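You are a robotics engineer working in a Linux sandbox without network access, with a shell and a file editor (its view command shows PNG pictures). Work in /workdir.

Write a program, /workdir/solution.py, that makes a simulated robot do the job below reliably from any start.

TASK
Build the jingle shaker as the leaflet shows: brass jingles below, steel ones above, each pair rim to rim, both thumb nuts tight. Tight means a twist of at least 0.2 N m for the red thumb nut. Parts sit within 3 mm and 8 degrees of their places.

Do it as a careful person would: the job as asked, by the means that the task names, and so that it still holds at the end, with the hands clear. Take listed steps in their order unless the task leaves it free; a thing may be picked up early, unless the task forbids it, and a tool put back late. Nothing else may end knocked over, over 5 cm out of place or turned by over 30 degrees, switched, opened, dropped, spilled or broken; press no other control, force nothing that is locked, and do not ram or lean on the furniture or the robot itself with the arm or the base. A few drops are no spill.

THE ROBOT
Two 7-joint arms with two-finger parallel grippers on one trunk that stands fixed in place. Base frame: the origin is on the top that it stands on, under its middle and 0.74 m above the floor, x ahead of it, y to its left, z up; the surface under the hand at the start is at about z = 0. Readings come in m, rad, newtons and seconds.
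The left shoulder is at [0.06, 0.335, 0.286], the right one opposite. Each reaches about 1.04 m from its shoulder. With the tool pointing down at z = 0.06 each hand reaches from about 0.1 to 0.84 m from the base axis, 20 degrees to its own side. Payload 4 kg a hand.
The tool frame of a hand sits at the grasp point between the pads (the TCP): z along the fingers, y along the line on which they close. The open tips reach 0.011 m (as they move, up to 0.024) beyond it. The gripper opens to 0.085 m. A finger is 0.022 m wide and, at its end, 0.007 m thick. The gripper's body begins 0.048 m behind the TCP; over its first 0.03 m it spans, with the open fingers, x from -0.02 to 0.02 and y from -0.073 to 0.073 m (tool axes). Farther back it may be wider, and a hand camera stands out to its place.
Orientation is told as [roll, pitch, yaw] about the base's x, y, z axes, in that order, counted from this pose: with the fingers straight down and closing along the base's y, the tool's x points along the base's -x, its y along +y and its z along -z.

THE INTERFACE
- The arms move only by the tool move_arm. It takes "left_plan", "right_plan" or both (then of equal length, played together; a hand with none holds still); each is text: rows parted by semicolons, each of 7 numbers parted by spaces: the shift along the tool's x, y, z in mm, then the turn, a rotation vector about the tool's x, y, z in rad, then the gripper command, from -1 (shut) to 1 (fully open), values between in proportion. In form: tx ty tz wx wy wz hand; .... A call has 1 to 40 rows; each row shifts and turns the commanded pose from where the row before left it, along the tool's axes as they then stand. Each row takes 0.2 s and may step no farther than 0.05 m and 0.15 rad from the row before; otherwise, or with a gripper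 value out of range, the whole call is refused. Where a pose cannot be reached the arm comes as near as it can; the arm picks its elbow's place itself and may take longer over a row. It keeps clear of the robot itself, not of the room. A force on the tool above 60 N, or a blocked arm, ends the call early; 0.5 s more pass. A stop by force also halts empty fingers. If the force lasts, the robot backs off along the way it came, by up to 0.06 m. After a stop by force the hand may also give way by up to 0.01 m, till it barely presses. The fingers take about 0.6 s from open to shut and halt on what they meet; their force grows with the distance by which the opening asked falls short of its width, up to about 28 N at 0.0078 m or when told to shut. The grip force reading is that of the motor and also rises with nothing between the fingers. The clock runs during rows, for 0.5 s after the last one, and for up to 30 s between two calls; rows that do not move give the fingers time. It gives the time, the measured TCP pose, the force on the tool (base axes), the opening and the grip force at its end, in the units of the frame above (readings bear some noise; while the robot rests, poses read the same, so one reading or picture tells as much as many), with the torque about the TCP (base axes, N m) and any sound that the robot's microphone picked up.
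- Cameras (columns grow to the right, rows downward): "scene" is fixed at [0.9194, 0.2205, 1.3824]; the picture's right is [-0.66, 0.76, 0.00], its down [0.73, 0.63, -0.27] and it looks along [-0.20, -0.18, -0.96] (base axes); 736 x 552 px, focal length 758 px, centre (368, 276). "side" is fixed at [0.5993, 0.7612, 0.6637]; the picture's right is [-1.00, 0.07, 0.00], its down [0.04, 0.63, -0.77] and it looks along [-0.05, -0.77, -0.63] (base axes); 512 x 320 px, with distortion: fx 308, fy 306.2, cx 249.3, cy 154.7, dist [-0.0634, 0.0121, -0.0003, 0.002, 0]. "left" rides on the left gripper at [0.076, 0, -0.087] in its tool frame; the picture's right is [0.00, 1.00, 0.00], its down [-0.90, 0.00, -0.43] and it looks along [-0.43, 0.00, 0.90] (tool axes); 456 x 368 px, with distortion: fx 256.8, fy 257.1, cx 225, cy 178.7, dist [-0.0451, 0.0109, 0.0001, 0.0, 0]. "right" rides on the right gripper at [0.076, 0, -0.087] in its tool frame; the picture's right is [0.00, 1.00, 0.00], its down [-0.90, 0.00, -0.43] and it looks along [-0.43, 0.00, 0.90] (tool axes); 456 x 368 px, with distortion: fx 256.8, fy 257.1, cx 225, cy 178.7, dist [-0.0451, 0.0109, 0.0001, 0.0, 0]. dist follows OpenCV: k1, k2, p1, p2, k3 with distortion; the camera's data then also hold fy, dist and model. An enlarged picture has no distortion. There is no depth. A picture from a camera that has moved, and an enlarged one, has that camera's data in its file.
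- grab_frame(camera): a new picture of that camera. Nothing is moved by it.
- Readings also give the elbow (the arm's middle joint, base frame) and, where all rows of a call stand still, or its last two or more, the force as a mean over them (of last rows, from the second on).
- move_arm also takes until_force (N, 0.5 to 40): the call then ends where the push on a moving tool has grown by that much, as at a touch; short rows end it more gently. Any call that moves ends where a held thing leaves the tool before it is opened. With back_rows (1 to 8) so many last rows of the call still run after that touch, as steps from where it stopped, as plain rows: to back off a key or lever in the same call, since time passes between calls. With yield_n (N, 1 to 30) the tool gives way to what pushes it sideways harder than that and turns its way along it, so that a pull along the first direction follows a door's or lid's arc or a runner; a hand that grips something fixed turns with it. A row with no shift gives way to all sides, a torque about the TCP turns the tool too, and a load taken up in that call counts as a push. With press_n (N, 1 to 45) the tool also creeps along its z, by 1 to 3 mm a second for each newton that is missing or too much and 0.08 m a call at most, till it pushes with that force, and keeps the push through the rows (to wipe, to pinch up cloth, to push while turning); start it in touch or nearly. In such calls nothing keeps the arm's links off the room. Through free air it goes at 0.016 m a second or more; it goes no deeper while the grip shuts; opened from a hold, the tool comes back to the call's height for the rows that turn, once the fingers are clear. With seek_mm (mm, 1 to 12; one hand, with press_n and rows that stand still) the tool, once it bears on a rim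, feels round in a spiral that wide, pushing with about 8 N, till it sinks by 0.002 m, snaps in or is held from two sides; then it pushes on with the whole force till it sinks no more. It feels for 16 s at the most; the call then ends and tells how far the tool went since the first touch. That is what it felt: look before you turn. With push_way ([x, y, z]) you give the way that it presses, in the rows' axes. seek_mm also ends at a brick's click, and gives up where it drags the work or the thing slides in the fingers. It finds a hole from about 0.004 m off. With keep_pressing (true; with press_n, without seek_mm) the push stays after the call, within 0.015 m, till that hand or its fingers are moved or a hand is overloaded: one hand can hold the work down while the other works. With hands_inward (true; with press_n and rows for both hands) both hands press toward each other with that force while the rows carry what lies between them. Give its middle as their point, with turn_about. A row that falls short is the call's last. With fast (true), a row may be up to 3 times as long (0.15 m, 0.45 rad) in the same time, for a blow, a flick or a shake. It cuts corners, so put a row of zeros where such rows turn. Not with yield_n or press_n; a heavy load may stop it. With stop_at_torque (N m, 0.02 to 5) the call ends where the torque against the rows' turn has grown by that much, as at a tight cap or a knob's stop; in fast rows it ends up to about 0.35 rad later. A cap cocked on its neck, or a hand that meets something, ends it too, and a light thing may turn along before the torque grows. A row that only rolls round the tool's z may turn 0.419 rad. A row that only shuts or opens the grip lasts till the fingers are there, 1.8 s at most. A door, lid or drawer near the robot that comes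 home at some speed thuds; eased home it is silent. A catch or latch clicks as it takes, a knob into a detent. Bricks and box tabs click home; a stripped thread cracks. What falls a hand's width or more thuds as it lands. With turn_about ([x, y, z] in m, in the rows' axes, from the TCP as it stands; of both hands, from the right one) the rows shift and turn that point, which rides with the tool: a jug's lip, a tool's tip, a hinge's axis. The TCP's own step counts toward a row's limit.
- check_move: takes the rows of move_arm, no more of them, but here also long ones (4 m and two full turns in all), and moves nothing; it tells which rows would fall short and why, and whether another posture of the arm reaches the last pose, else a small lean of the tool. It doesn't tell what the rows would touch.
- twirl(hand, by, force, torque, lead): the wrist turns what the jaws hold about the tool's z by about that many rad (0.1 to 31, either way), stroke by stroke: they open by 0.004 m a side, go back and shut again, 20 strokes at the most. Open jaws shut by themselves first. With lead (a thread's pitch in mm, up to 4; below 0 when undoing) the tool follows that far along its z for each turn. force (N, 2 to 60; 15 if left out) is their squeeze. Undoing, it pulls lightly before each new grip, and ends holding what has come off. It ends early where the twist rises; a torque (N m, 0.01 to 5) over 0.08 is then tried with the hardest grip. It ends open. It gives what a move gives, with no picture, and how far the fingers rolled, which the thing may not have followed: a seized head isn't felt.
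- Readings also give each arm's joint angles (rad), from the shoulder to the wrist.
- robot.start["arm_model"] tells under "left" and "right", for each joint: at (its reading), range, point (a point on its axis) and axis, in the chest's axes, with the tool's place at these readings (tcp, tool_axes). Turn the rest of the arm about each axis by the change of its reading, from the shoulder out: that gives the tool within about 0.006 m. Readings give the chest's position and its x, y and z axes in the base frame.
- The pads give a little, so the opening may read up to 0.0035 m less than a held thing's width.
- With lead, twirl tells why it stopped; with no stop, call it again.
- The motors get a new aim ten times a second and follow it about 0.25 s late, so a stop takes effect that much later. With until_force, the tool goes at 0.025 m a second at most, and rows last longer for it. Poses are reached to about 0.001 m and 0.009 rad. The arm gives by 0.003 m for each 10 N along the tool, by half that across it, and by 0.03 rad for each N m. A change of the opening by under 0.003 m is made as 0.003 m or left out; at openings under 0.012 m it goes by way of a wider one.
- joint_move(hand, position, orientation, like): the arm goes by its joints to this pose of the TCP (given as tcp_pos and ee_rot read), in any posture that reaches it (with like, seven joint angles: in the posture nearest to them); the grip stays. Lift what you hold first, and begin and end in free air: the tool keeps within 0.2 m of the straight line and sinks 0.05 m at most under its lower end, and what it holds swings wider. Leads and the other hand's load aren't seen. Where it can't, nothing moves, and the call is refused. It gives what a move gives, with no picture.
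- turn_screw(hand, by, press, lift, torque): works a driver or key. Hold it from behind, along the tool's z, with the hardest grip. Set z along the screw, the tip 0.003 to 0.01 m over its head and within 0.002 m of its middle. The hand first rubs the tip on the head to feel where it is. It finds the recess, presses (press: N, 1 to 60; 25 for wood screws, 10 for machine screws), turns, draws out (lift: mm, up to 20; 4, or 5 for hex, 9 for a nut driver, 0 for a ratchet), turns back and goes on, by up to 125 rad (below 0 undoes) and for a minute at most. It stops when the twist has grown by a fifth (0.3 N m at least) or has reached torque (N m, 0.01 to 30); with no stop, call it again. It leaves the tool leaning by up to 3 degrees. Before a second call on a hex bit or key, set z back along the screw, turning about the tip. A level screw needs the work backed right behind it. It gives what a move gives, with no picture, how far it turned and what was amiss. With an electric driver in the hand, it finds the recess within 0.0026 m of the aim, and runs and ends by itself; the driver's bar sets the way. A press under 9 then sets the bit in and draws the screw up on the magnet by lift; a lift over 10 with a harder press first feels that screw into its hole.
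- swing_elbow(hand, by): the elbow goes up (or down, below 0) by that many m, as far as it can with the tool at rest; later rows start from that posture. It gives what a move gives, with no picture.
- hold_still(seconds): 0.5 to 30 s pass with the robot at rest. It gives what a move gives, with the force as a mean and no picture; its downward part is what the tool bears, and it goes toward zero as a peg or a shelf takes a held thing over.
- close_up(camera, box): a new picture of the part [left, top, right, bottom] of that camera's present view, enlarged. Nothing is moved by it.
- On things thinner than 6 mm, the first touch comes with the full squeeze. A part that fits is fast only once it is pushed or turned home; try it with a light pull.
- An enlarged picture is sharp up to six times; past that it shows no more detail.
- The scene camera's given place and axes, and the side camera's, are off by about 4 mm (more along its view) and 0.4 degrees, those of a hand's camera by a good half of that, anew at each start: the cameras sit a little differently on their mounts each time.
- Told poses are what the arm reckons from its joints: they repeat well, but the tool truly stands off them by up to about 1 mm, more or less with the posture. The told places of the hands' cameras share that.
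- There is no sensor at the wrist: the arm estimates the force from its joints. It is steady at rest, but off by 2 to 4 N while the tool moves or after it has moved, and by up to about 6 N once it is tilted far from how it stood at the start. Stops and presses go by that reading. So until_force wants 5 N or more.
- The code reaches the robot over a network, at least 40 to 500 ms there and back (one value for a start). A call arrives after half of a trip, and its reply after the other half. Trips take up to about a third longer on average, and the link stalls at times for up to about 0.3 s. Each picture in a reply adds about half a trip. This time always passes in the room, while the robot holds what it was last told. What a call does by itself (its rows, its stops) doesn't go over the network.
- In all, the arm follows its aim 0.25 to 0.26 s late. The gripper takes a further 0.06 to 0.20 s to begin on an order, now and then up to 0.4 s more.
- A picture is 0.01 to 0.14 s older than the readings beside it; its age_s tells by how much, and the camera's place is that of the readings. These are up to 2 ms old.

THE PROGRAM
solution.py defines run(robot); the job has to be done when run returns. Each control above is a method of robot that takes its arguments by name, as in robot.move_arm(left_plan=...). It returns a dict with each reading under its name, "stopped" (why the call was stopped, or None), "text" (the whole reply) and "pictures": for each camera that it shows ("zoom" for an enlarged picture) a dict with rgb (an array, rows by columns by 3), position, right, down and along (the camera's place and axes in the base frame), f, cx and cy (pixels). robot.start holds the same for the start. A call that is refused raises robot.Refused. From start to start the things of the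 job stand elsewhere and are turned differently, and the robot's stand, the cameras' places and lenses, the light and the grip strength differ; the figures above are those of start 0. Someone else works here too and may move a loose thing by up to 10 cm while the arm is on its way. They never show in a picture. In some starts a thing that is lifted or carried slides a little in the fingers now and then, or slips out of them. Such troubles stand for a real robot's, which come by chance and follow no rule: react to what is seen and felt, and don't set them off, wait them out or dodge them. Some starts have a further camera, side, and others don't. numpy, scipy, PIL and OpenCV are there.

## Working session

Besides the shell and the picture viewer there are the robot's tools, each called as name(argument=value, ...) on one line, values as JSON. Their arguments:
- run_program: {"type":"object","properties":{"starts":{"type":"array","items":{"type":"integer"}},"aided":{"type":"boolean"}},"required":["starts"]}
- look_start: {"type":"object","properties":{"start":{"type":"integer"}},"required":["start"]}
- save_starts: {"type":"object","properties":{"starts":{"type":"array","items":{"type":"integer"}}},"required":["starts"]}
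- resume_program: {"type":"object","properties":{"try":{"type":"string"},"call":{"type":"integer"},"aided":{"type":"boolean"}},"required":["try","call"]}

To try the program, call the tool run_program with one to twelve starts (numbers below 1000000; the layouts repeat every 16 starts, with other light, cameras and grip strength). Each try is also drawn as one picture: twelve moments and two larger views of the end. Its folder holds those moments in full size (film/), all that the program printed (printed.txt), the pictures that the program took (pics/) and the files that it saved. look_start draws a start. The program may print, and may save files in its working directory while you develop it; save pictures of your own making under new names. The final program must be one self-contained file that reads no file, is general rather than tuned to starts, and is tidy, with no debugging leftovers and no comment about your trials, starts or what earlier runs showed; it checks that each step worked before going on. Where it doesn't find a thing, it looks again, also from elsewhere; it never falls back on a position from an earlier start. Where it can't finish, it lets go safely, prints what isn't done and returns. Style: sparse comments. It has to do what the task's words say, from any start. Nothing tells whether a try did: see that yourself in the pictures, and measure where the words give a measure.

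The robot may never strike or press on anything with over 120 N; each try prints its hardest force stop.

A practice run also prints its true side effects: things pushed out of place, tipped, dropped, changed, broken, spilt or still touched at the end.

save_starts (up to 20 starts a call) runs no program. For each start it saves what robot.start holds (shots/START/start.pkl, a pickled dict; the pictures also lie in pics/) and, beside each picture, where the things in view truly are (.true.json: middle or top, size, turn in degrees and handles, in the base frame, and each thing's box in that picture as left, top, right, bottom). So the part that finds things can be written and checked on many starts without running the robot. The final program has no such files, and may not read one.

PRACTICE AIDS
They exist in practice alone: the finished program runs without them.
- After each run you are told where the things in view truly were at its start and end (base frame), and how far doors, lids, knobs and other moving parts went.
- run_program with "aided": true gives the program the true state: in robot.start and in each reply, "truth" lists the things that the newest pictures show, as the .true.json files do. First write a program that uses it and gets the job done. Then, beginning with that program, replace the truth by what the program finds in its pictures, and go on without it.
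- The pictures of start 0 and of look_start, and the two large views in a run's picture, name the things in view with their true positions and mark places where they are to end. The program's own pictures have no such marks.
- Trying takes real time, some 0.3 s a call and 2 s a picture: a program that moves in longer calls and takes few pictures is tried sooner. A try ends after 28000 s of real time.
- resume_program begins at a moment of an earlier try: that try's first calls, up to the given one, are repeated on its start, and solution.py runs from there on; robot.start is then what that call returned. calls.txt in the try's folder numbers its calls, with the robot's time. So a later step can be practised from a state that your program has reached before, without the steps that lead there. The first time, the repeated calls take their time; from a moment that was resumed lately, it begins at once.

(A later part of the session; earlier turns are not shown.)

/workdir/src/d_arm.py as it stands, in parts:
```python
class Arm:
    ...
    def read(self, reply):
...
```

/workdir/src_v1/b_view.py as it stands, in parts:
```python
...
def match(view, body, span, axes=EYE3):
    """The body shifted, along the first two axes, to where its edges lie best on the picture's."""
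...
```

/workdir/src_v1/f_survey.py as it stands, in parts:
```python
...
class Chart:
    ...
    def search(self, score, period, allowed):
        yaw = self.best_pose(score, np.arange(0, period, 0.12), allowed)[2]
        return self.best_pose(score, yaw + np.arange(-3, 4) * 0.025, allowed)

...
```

run_program(starts=[6,26,3])

```text
start 6: the program ran to its end; ended at 1320 s after 669 calls; force stops 0; side effects: none; picture: runs/015_start6/film.png
truly, at the start (base frame, m): shaker frame middle [0.458, -0.062, 0.051], turned 32.0 degrees; brass jingle middle [0.581, -0.511, 0.025], turned 174.0 degrees; brass jingle middle [0.59, -0.435, 0.025], turned 174.0 degrees; brass jingle middle [0.598, -0.36, 0.025], turned 174.0 degrees; brass jingle middle [0.506, -0.503, 0.021], turned 174.0 degrees; brass jingle middle [0.514, -0.427, 0.021], turned 174.0 degrees; brass jingle middle [0.522, -0.351, 0.021], turned 174.0 degrees; shaker spacer middle [0.617, 0.078, 0.013], turned -168.0 degrees; shaker spacer middle [0.631, 0.174, 0.022], turned 176.0 degrees; yellow shaker rail middle [0.525, 0.238, 0.026], turned 176.0 degrees; steel jingle middle [0.43, -0.494, 0.025], turned 174.0 degrees; steel jingle middle [0.438, -0.419, 0.025], turned 174.0 degrees; steel jingle middle [0.447, -0.343, 0.025], turned 174.0 degrees; steel jingle middle [0.355, -0.486, 0.021], turned 174.0 degrees; steel jingle middle [0.363, -0.41, 0.021], turned 174.0 degrees; steel jingle middle [0.371, -0.335, 0.021], turned 174.0 degrees
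truly, at the end (base frame, m): shaker frame middle [0.469, -0.08, 0.051], turned 25.0 degrees; brass jingle middle [0.478, -0.075, 0.021], turned 170.0 degrees; brass jingle middle [0.429, -0.098, 0.021], turned 170.0 degrees; brass jingle middle [0.377, -0.122, 0.021], turned 168.0 degrees; brass jingle middle [0.478, -0.074, 0.026], turned -162.0 degrees; brass jingle middle [0.428, -0.099, 0.026], turned 166.0 degrees; brass jingle middle [0.377, -0.123, 0.026], turned 168.0 degrees; shaker spacer middle [0.526, -0.053, 0.031], turned -172.0 degrees; shaker spacer middle [0.525, -0.053, 0.067], turned 171.0 degrees; yellow shaker rail middle [0.427, -0.099, 0.049], turned -155.0 degrees; steel jingle middle [0.478, -0.075, 0.057], turned -176.0 degrees; steel jingle middle [0.428, -0.098, 0.057], turned 171.0 degrees; steel jingle middle [0.377, -0.123, 0.057], turned 168.0 degrees; steel jingle middle [0.479, -0.074, 0.062], turned 169.0 degrees; steel jingle middle [0.427, -0.098, 0.062], turned 167.0 degrees; steel jingle middle [0.377, -0.122, 0.062], turned 167.0 degrees
ack: the frame is not where it was
    l 1286.0 [0.4697 0.4201 0.3902] e [0. 0. 0.] [0 0 0] F [-0.4  0.1 -0.7] Tz 0.09 w 0.0805 0.1 q [-0.2  0.3  0.1  1.3 -0.   1.6  0. ] ed 3 gap 146  
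    r 1288.6 [ 0.4616 -0.085   0.1975] e [0. 0. 0.] [0 0 0] F [0.6 1.7 1.3] Tz 0.1 w 0.0756 0.2 q [ 0.4  0.5 -0.2  1.6  0.1  1.1 -0.2] ed 27 gap 39  
  travel right [ 0.47 -0.42  0.39] cost 0.0 1
    r 1291.4 [ 0.4707 -0.4199  0.3903] e [0.7 0.1 0.3] [ 2 -2  4] F [0.4 2.7 3.2] Tz 0.06 w 0.0756 0.0 q [-0.1  0.3  0.1  1.3 -0.   1.6  0. ] ed 6 gap 45  
survey False (0.8506321907043457, array([ 0.4325, -0.105 ,  0.    ]), 0.4549999999999999) True
loose
stances [(0.2, 'right', 'handle'), (0.4, 'right', 'handle'), (1.4, 'right', 'handle')]
  travel right [ 0.4617 -0.0848  0.1977] cost 0.0 1
    r 1300.4 [ 0.4616 -0.0846  0.1976] e [-0.1  0.2 -0.1] [ 1  3 -5] F [-1.6  3.   1.7] Tz 0.05 w 0.0756 0.1 q [ 0.4  0.5 -0.2  1.6  0.1  1.1 -0.2] ed 27 gap 39  
    r 1301.5 [ 0.4621 -0.0852  0.1977] e [ 0.4 -0.4  0. ] [-1  3 -5] F [-1.9  3.9  0.9] Tz 0.07 w 0.0756 0.1 q [ 0.4  0.5 -0.2  1.6  0.1  1.1 -0.2] ed 27 gap 39  
  FIT sight_frame #180 frame None score 0.00 [427.5 -98.9   0. ] d [0. 0. 0.] tilt 0.0 yaw 24.85
Setback: the frame is not where it was
    l 1304.4 [0.4697 0.4201 0.3901] e [ 0.   0.  -0.1] [0 0 0] F [-0.4  0.1 -0.8] Tz 0.08 w 0.0851 0.1 q [-0.2  0.3  0.1  1.3 -0.   1.6  0. ] ed 3 gap 146  
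    r 1307.4 [ 0.462  -0.0852  0.1977] e [-0.1  0.  -0.1] [0 0 9] F [-2.3  3.6  0.4] Tz 0.05 w 0.0835 0.0 q [ 0.4  0.5 -0.2  1.6  0.1  1.1 -0.2] ed 27 gap 39  
  travel right [ 0.47 -0.42  0.39] cost 0.0 1
    r 1310.0 [ 0.4718 -0.4203  0.3897] e [ 1.8 -0.3 -0.3] [0 0 7] F [-0.1  1.   0.8] Tz -0.03 w 0.0835 0.0 q [-0.1  0.3  0.1  1.3 -0.   1.6  0. ] ed 6 gap 45  
survey False (0.8491414189338684, array([ 0.43  , -0.1025,  0.    ]), 0.43000000000000005) True
loose
stances [(0.2, 'right', 'handle'), (0.4, 'right', 'handle'), (1.4, 'right', 'handle')]
  travel right [ 0.4617 -0.0848  0.1977] cost 0.0 1
    r 1319.1 [ 0.4616 -0.0842  0.1966] e [-0.1  0.6 -1.1] [0 0 2] F [-1.1  2.   1.6] Tz 0.11 w 0.0835 0.0 q [ 0.4  0.5 -0.2  1.6  0.1  1.1 -0.2] ed 27 gap 39  
    r 1320.2 [ 0.4615 -0.0841  0.1974] e [-0.2  0.7 -0.3] [0 0 2] F [-0.8  2.   1.9] Tz 0.08 w 0.0835 0.0 q [ 0.4  0.5 -0.2  1.6  0.1  1.1 -0.2] ed 28 gap 39  
  FIT sight_frame #182 frame None score 0.00 [427.5 -98.9   0. ] d [0. 0. 0.] tilt 0.0 yaw 24.85
Setback: the frame is not where it was
Not done: the frame is not where it was

start 26: the program ran to its end; ended at 1948 s after 686 calls; force stops 0; side effects: none; picture: runs/015_start26/film.png
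truly, at the start (base frame, m): shaker frame middle [0.434, 0.04, 0.051], turned -147.0 degrees; brass jingle middle [0.828, -0.12, 0.025], turned -128.0 degrees; brass jingle middle [0.769, -0.073, 0.025], turned -128.0 degrees; brass jingle middle [0.709, -0.026, 0.025], turned -128.0 degrees; brass jingle middle [0.781, -0.18, 0.021], turned -128.0 degrees; brass jingle middle [0.722, -0.133, 0.021], turned -128.0 degrees; brass jingle middle [0.662, -0.085, 0.021], turned -128.0 degrees; shaker spacer middle [0.391, 0.225, 0.013], turned 28.0 degrees; shaker spacer middle [0.372, 0.276, 0.022], turned 89.0 degrees; yellow shaker rail middle [0.213, 0.247, 0.026], turned -131.0 degrees; steel jingle middle [0.734, -0.239, 0.025], turned -128.0 degrees; steel jingle middle [0.675, -0.192, 0.025], turned -128.0 degrees; steel jingle middle [0.615, -0.145, 0.025], turned -128.0 degrees; steel jingle middle [0.687, -0.299, 0.021], turned -128.0 degrees; steel jingle middle [0.628, -0.252, 0.021], turned -128.0 degrees; steel jingle middle [0.568, -0.205, 0.021], turned -128.0 degrees
truly, at the end (base frame, m): shaker frame middle [0.43, 0.056, 0.051], turned -154.0 degrees; brass jingle middle [0.42, 0.051, 0.021], turned -134.0 degrees; brass jingle middle [0.47, 0.075, 0.021], turned -153.0 degrees; brass jingle middle [0.522, 0.099, 0.021], turned -131.0 degrees; brass jingle middle [0.42, 0.051, 0.026], turned -135.0 degrees; brass jingle middle [0.471, 0.075, 0.026], turned -133.0 degrees; brass jingle middle [0.521, 0.099, 0.026], turned -140.0 degrees; shaker spacer middle [0.373, 0.029, 0.031], turned 24.0 degrees; shaker spacer middle [0.568, 0.122, 0.067], turned 85.0 degrees; yellow shaker rail middle [0.47, 0.075, 0.049], turned -154.0 degrees; steel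 jingle middle [0.421, 0.052, 0.057], turned -130.0 degrees; steel jingle middle [0.471, 0.075, 0.057], turned -134.0 degrees; steel jingle middle [0.521, 0.099, 0.057], turned -141.0 degrees; steel jingle middle [0.42, 0.051, 0.062], turned -131.0 degrees; steel jingle middle [0.471, 0.075, 0.062], turned -138.0 degrees; steel jingle middle [0.522, 0.099, 0.062], turned -113.0 degrees
 -1.2] Tz 0.03 w 0.0389 0.0 q [ 0.3  0.7 -0.2  1.4  0.2  1.1 -0.2] ed 35 gap 411  
    l 1774.6 [0.5682 0.1232 0.1179] e [-0.1 -0.  -0.6] [-2  0 -2] F [ 0.1 -1.  -1.4] Tz 0.25 w 0.0389 0.0 q [ 0.3  0.8 -0.2  1.4  0.2  1.  -0.2] ed 35 gap 410  
    l 1816.8 [0.5682 0.1222 0.1181] e 0 0 F [ 1.4 -1.1 -1.2] Tz 0.06 w 0.04 0.2 q [ 0.1  0.8 -0.6  1.4  0.5  1.1  1.6] ed 101 gap 413  {'fingers rolled': 6.196, 'strokes': 6}
    l 1817.6 [0.5688 0.1235 0.1181] e [ 0.5  0.3 -0.4] [-5  5 -2] F [ 1.2 -0.8 -2. ] Tz -0.08 w 0.04 0.1 q [ 0.1  0.8 -0.6  1.4  0.5  1.1  1.6] ed 101 gap 413  
    l 1865.4 [0.5685 0.1224 0.1179] e 0 0 F [ 1.2 -1.  -1. ] Tz -0.05 w 0.0409 0.0 q [ 0.5  0.8  0.3  1.4 -0.2  1.  -1.1] ed 38 gap 407  {'fingers rolled': 6.196, 'strokes': 5}
    l 1866.2 [0.568  0.1233 0.1192] e [-0.3  0.1  0.7] [ 4 -1  0] F [ 1.2 -1.7 -1.2] Tz -0.03 w 0.0409 0.0 q [ 0.5  0.7  0.3  1.4 -0.2  1.  -1.1] ed 38 gap 407  
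    l 1895.9 [0.5679 0.1226 0.1191] e 0 0 F [ 1.8 -1.3 -2.4] Tz 0.11 w 0.0403 0.2 q [ 0.1  0.8 -0.5  1.4  0.4  1.1  1.5] ed 89 gap 412  {'fingers rolled': 6.196, 'strokes': 3}
    l 1896.8 [0.568  0.1238 0.1178] e [-0.3  0.6 -0.7] [ 1 -3  0] F [ 0.9 -1.5 -2.6] Tz 0.11 w 0.0403 0.1 q [ 0.1  0.8 -0.5  1.4  0.4  1.1  1.5] ed 88 gap 412  
    l 1935.4 [0.5679 0.1231 0.1174] e 0 0 F [ 1.1 -1.1 -1.2] Tz -0.07 w 0.0397 0.0 q [ 0.2  0.8 -0.3  1.4  0.2  1.   0.7] ed 47 gap 411 the twist at the wrist rose to the torque asked for {'fingers rolled': 1.885, 'strokes': 5}
    l 1936.8 [0.5674 0.1232 0.1522] e [-0.5  0.1 -0.2] [0 0 0] F [ 0.6 -0.3 -1.7] Tz 0.06 w 0.0397 0.0 q [ 0.2  0.7 -0.3  1.3  0.2  1.1  0.7] ed 46 gap 411  
  FIT nut #166 nut red score 0.76 [568.4 122.4 105.1] d [ 0.5 -1.3  0.2] tilt 0.6 
    r 1938.5 [ 0.3034 -0.0037  0.0265] e [-0.6 -0.2 -0. ] [0 0 0] F [-1.3 -1.1 -1.2] Tz -0.04 w 0.0377 0.0 q [ 0.9  0.7 -0.   2.   0.1  0.5 -0.5] ed 14 gap 56  
    r 1941.1 [ 0.3038 -0.0033  0.1401] e [-0.2  0.2  0.5] [1 0 0] F [-1.4 -2.1 -0.6] Tz -0.12 w 0.0377 0.0 q [ 0.9  0.4 -0.1  1.9  0.   0.8 -0.5] ed 13 gap 69  
  travel left [0.47 0.42 0.39] cost 0.0 1
    l 1944.1 [0.4688 0.4193 0.3901] e [-1.2 -0.7  0.1] [-3 -3  3] F [ 1.3 -0.9 -1. ] Tz 0.0 w 0.0397 0.0 q [-0.2  0.2  0.1  1.3 -0.   1.6  0. ] ed 4 gap 416  
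  travel right [ 0.47 -0.42  0.39] cost 0.0 1
    r 1947.5 [ 0.4706 -0.4196  0.3918] e [0.6 0.4 1.8] [-4 -1  4] F [-1.  -1.7 -1.1] Tz -0.03 w 0.0377 0.2 q [ 0.   0.3  0.4  1.3 -0.1  1.6  0.1] ed 25 gap 75  
The shaker is built and both nuts are tight.

start 3: the program ran to its end; ended at 1325 s after 601 calls; force stops 0; side effects: none; picture: runs/015_start3/film.png
truly, at the start (base frame, m): shaker frame middle [0.456, -0.059, 0.051], turned 171.0 degrees; brass jingle middle [0.569, -0.421, 0.025], turned 171.0 degrees; brass jingle middle [0.581, -0.346, 0.025], turned 171.0 degrees; brass jingle middle [0.594, -0.271, 0.025], turned 171.0 degrees; brass jingle middle [0.494, -0.409, 0.021], turned 171.0 degrees; brass jingle middle [0.506, -0.334, 0.021], turned 171.0 degrees; brass jingle middle [0.519, -0.259, 0.021], turned 171.0 degrees; shaker spacer middle [0.588, 0.114, 0.013], turned -113.0 degrees; shaker spacer middle [0.655, 0.215, 0.022], turned -39.0 degrees; yellow shaker rail middle [0.529, 0.305, 0.026], turned 175.0 degrees; steel jingle middle [0.419, -0.396, 0.025], turned 171.0 degrees; steel jingle middle [0.431, -0.321, 0.025], turned 171.0 degrees; steel jingle middle [0.444, -0.246, 0.025], turned 171.0 degrees; steel jingle middle [0.344, -0.384, 0.021], turned 171.0 degrees; steel jingle middle [0.356, -0.309, 0.021], turned 171.0 degrees; steel jingle middle [0.369, -0.234, 0.021], turned 171.0 degrees
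truly, at the end (base frame, m): shaker frame middle [0.463, -0.055, 0.051], turned 170.0 degrees; brass jingle middle [0.452, -0.054, 0.021], turned -179.0 degrees; brass jingle middle [0.507, -0.064, 0.021], turned 174.0 degrees; brass jingle middle [0.562, -0.074, 0.021], turned 177.0 degrees; brass jingle middle [0.452, -0.053, 0.026], turned 157.0 degrees; brass jingle middle [0.507, -0.064, 0.026], turned 173.0 degrees; brass jingle middle [0.562, -0.073, 0.026], turned 162.0 degrees; shaker spacer middle [0.401, -0.044, 0.031], turned -107.0 degrees; shaker spacer middle [0.401, -0.044, 0.067], turned -32.0 degrees; yellow shaker rail middle [0.507, -0.063, 0.049], turned 170.0 degrees; steel jingle middle [0.452, -0.054, 0.057], turned 174.0 degrees; steel jingle middle [0.507, -0.063, 0.057], turned 174.0 degrees; steel jingle middle [0.563, -0.073, 0.057], turned 175.0 degrees; steel jingle middle [0.452, -0.054, 0.062], turned 173.0 degrees; steel jingle middle [0.507, -0.063, 0.062], turned 174.0 degrees; steel jingle middle [0.562, -0.073, 0.062], turned 175.0 degrees
7] ed 80 gap 104  {'fingers rolled': 6.196, 'strokes': 3}
    r 1190.0 [ 0.6138 -0.0827  0.1218] e [ 0.3 -0.3  0.4] [2 1 0] F [-0.1 -0.8  1.6] Tz -0.09 w 0.0405 0.0 q [ 0.7  0.9  0.6  1.1 -0.5  1.2 -2.7] ed 80 gap 104  
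    r 1221.8 [ 0.6136 -0.0823  0.1209] e 0 0 F [1.4 0.1 0.7] Tz -0.05 w 0.0405 0.1 q [ 0.7  0.9  0.6  1.2 -0.5  1.2 -2.6] ed 80 gap 104  {'fingers rolled': 6.196, 'strokes': 3}
    r 1222.8 [ 0.6139 -0.0824  0.1207] e [ 0.4 -0.   0.3] [-2  5  0] F [ 1.5 -0.1  0.1] Tz -0.05 w 0.0405 0.0 q [ 0.7  0.9  0.6  1.1 -0.5  1.2 -2.6] ed 80 gap 103  
    r 1254.3 [ 0.6137 -0.0821  0.1204] e 0 0 F [ 0.6 -0.6  1.5] Tz 0.01 w 0.0405 0.0 q [ 0.7  0.9  0.5  1.1 -0.5  1.2 -2.5] ed 78 gap 104  {'fingers rolled': 6.196, 'strokes': 3}
    r 1255.2 [ 0.6139 -0.0818  0.1192] e [ 0.4  0.6 -0.2] [-3  0  0] F [-0.2  0.   2.1] Tz -0.04 w 0.0405 0.0 q [ 0.7  0.9  0.5  1.1 -0.4  1.2 -2.5] ed 79 gap 103  
    r 1287.0 [ 0.6135 -0.0819  0.1191] e 0 0 F [ 1.4 -0.1  1.3] Tz -0.08 w 0.0405 0.0 q [ 0.7  0.9  0.5  1.2 -0.4  1.2 -2.5] ed 77 gap 104  {'fingers rolled': 6.196, 'strokes': 3}
    r 1288.0 [ 0.6135 -0.0819  0.1191] e [0.  0.5 0.5] [ 4 -1  0] F [ 1.3 -0.1  1.3] Tz -0.08 w 0.0405 0.1 q [ 0.7  0.9  0.5  1.2 -0.4  1.2 -2.5] ed 77 gap 104  
    r 1312.3 [ 0.6138 -0.082   0.1172] e 0 0 F [-0.2  0.5  1. ] Tz -0.06 w 0.0405 0.0 q [ 0.3  0.9 -0.2  1.1  0.2  1.2  0.3] ed 33 gap 119 the twist at the wrist rose to the torque asked for {'fingers rolled': 1.012, 'strokes': 2}
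    r 1313.8 [ 0.6136 -0.0821  0.1525] e [-0.2 -0.1  0.3] [0 0 0] F [0.6 0.9 1. ] Tz -0.01 w 0.0405 0.0 q [ 0.3  0.8 -0.2  1.1  0.2  1.2  0.3] ed 32 gap 120  
  FIT nut #156 nut red score 0.79 [613.7 -82.  105.2] d [-4.5  2.2 -5.6] tilt 0.9 
    l 1315.8 [ 0.3275 -0.0303  0.0261] e [ 0.8  0.1 -0.7] [-2 -3  2] F [ 1.5 -1.2  0.8] Tz 0.02 w 0.0376 0.1 q [ 1.   0.7 -0.   2.   0.5  0.4 -1.3] ed 11 gap 37  
    l 1318.5 [ 0.3264 -0.0301  0.1415] e [-0.3  0.3  0.2] [-2 -3  2] F [ 1.7 -2.5  0.3] Tz -0.01 w 0.0376 0.2 q [ 0.9  0.5 -0.2  1.9  0.4  0.7 -1.1] ed 27 gap 45  
  travel left [0.47 0.42 0.39] cost 0.1 1
    l 1322.0 [0.4683 0.4206 0.3902] e [-1.7  0.6  0.2] [0 0 0] F [-0.2 -2.2 -0.5] Tz -0.12 w 0.0376 0.0 q [-0.1  0.2  0.2  1.3 -0.   1.6  0.1] ed 11 gap 52  
  travel right [ 0.47 -0.42  0.39] cost 0.0 1
    r 1324.9 [ 0.4698 -0.4199  0.3909] e [-0.2  0.1  0.9] [-2  2  2] F [0.3 1.3 1.1] Tz -0.02 w 0.0405 0.1 q [-0.2  0.3  0.1  1.3 -0.   1.6  0. ] ed 3 gap 128  
The shaker is built and both nuts are tight.
```

```bash
cd /workdir; cat > rep.py <<'E'
import sys,glob,re
import numpy as np
for d in sorted(sum([glob.glob('/workdir/runs/%03d_*'%int(a)) for a in sys.argv[1:]],[])):
    L=open(d+'/printed.txt').read().splitlines(); print('=====',d.split('/')[-1],'|',L[-1][:100])
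    seat=''; gaps=[]; low={}
    for i,l in enumerate(L):
        if l.startswith('==='): seat=l[4:28].split('[')[0]
        m=re.search(r'gap (-?\d+)',l)
        if m and l.startswith('    '): gaps.append((int(m.group(1)),i+1))
        m=re.match(r'  FIT (\S+(?: pick)?) #\S+ (\S+) \S+ score (\S+)',l)
        if m and m.group(1)!='rival': low.setdefault(m.group(1),[]).append(float(m.group(3)))
        m=re.search(r'travel .* cost (\S+)',l)
        if re.search(r'Setback|NOT ON|STUCK|relay|leant|hardest|sound|Traceback|Error|survey True|NOTE',l) or (m and float(m.group(1))>5) or (l.startswith('    ') and re.search(r'gap -?\d+ \w',l)):
            if l.startswith('    '): l=l[:14]+l[l.index(' gap'):]
            print('%5d %-22s'%(i+1,seat),l.strip()[:170])
    print('  min gap',min(gaps),'lowest scores',{k:sorted(v)[:2] for k,v in low.items()})
E
python rep.py 15
```

```text
===== 015_start26 | The shaker is built and both nuts are tight.
    3                        travel left [0.47 0.42 0.39] cost 8.7 6
  451 SEAT 13 steel dome     r 493.2 [  gap 68 stopped in row 10 (right hand): the held thing left the tool; the commanded pose is now th {'heard': 'thud'}
  452 SEAT 13 steel dome     Setback: stopped in row 10 (right hand): the held thing left the tool; the commanded pose is now the measured one
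  565 SEAT 16 black spacer   r 620.1 [0 gap 62 stopped in row 10 (right hand): the held thing left the tool; the commanded pose is now th {'heard': 'thud'}
  566 SEAT 16 black spacer   Setback: stopped in row 10 (right hand): the held thing left the tool; the commanded pose is now the measured one
  611 SEAT 17 green rail     travel right [0.1997 0.335  0.0844] cost 29.0 6
  740 TIGHTEN t 786.7        r 1179.5 [ gap 62 the grip shut on nothing {'fingers rolled': 0.367, 'strokes': 1}
  743 TIGHTEN t 786.7        Setback: the nut is not where it was
  773 TIGHTEN t 786.7        r 1255.0 [ gap 60 it turns too hard, or the strokes slip, at about 0.35 N m {'fingers rolled': 3.613, 'strokes': 4}
  829 TIGHTEN t 1259.4       Setback: the nut is not tight
  864 TIGHTEN t 1259.4       l 1935.4 [ gap 411 the twist at the wrist rose to the torque asked for {'fingers rolled': 1.885, 'strokes': 5}
  min gap (23, 616) lowest scores {'sight_frame': [0.63, 0.67], 'inspect': [0.71, 0.72], 'before pick': [0.68, 0.71], 'hold': [0.69, 0.7], 'post': [0.67, 0.71], 'seat': [0.61, 0.64], 'nut': [0.16, 0.68]}
===== 015_start3 | The shaker is built and both nuts are tight.
    5                        travel right [ 0.47 -0.42  0.39] cost 6.9 6
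  311 SEAT 8 yellow rail     l 382.1 [  gap 37 stopped in row 27 (left hand): the force on the tool changed by as much as was asked; the
  313 SEAT 8 yellow rail     NOT ON stopped in row 27 (left hand): the force on the tool changed by as much as was asked; the commanded pose now lies on the row's line, as far along as the tool got 0
  700 TIGHTEN t 783.2        l 1033.8 [ gap 42 the twist at the wrist rose to the torque asked for {'fingers rolled': 1.815, 'strokes': 4}
  720 TIGHTEN t 1038.6       l 1058.6 [ gap 41 stopped in row 5 (left hand): the force on the tool changed by as much as was asked; the c
  721 TIGHTEN t 1038.6       Setback: the fingers met something at the handle
  761 TIGHTEN t 1038.6       r 1312.3 [ gap 119 the twist at the wrist rose to the torque asked for {'fingers rolled': 1.012, 'strokes': 2}
  min gap (32, 326) lowest scores {'sight_frame': [0.61, 0.61], 'inspect': [0.73, 0.77], 'before pick': [0.72, 0.75], 'hold': [0.7, 0.7], 'post': [0.64, 0.72], 'seat': [0.65, 0.66], 'nut': [0.68, 0.72]}
===== 015_start6 | Not done: the frame is not where it was
    5                        travel right [ 0.47 -0.42  0.39] cost 6.2 6
  474 SEAT 13 steel dome     survey True (0.9428971409797668, array([ 0.42, -0.09,  0.  ]), 0.5499999999999998) True
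  657 SEAT 19 red nut        relay 4.6201 0.2935 left [0.0034 0.     0.0154] 2.1416 [ 0.6175 -0.145   0.015 ] [0. 0. 1.]
  740 TIGHTEN t 833.4        l 1118.0 [ gap 111 the grip shut on nothing {'fingers rolled': 1.606, 'strokes': 2}
  743 TIGHTEN t 833.4        Setback: the nut is not where it was
  773 TIGHTEN t 833.4        l 1196.9 [ gap 112 the twist at the wrist rose to the torque asked for {'fingers rolled': 5.009, 'strokes': 4}
  786 TIGHTEN t 1201.5       Setback: the frame is not where it was
  798 TIGHTEN t 1201.5       Setback: the frame is not where it was
  810 TIGHTEN t 1201.5       Setback: the frame is not where it was
  822 TIGHTEN t 1201.5       Setback: the frame is not where it was
  834 TIGHTEN t 1201.5       Setback: the frame is not where it was
  846 TIGHTEN t 1201.5       Setback: the frame is not where it was
  858 TIGHTEN t 1201.5       Setback: the frame is not where it was
  min gap (31, 136) lowest scores {'sight_frame': [0.0, 0.0], 'inspect': [0.31, 0.57], 'before pick': [0.73, 0.74], 'hold': [0.69, 0.71], 'post': [0.69, 0.7], 'seat': [0.66, 0.66], 'nut': [0.16, 0.74]}
```

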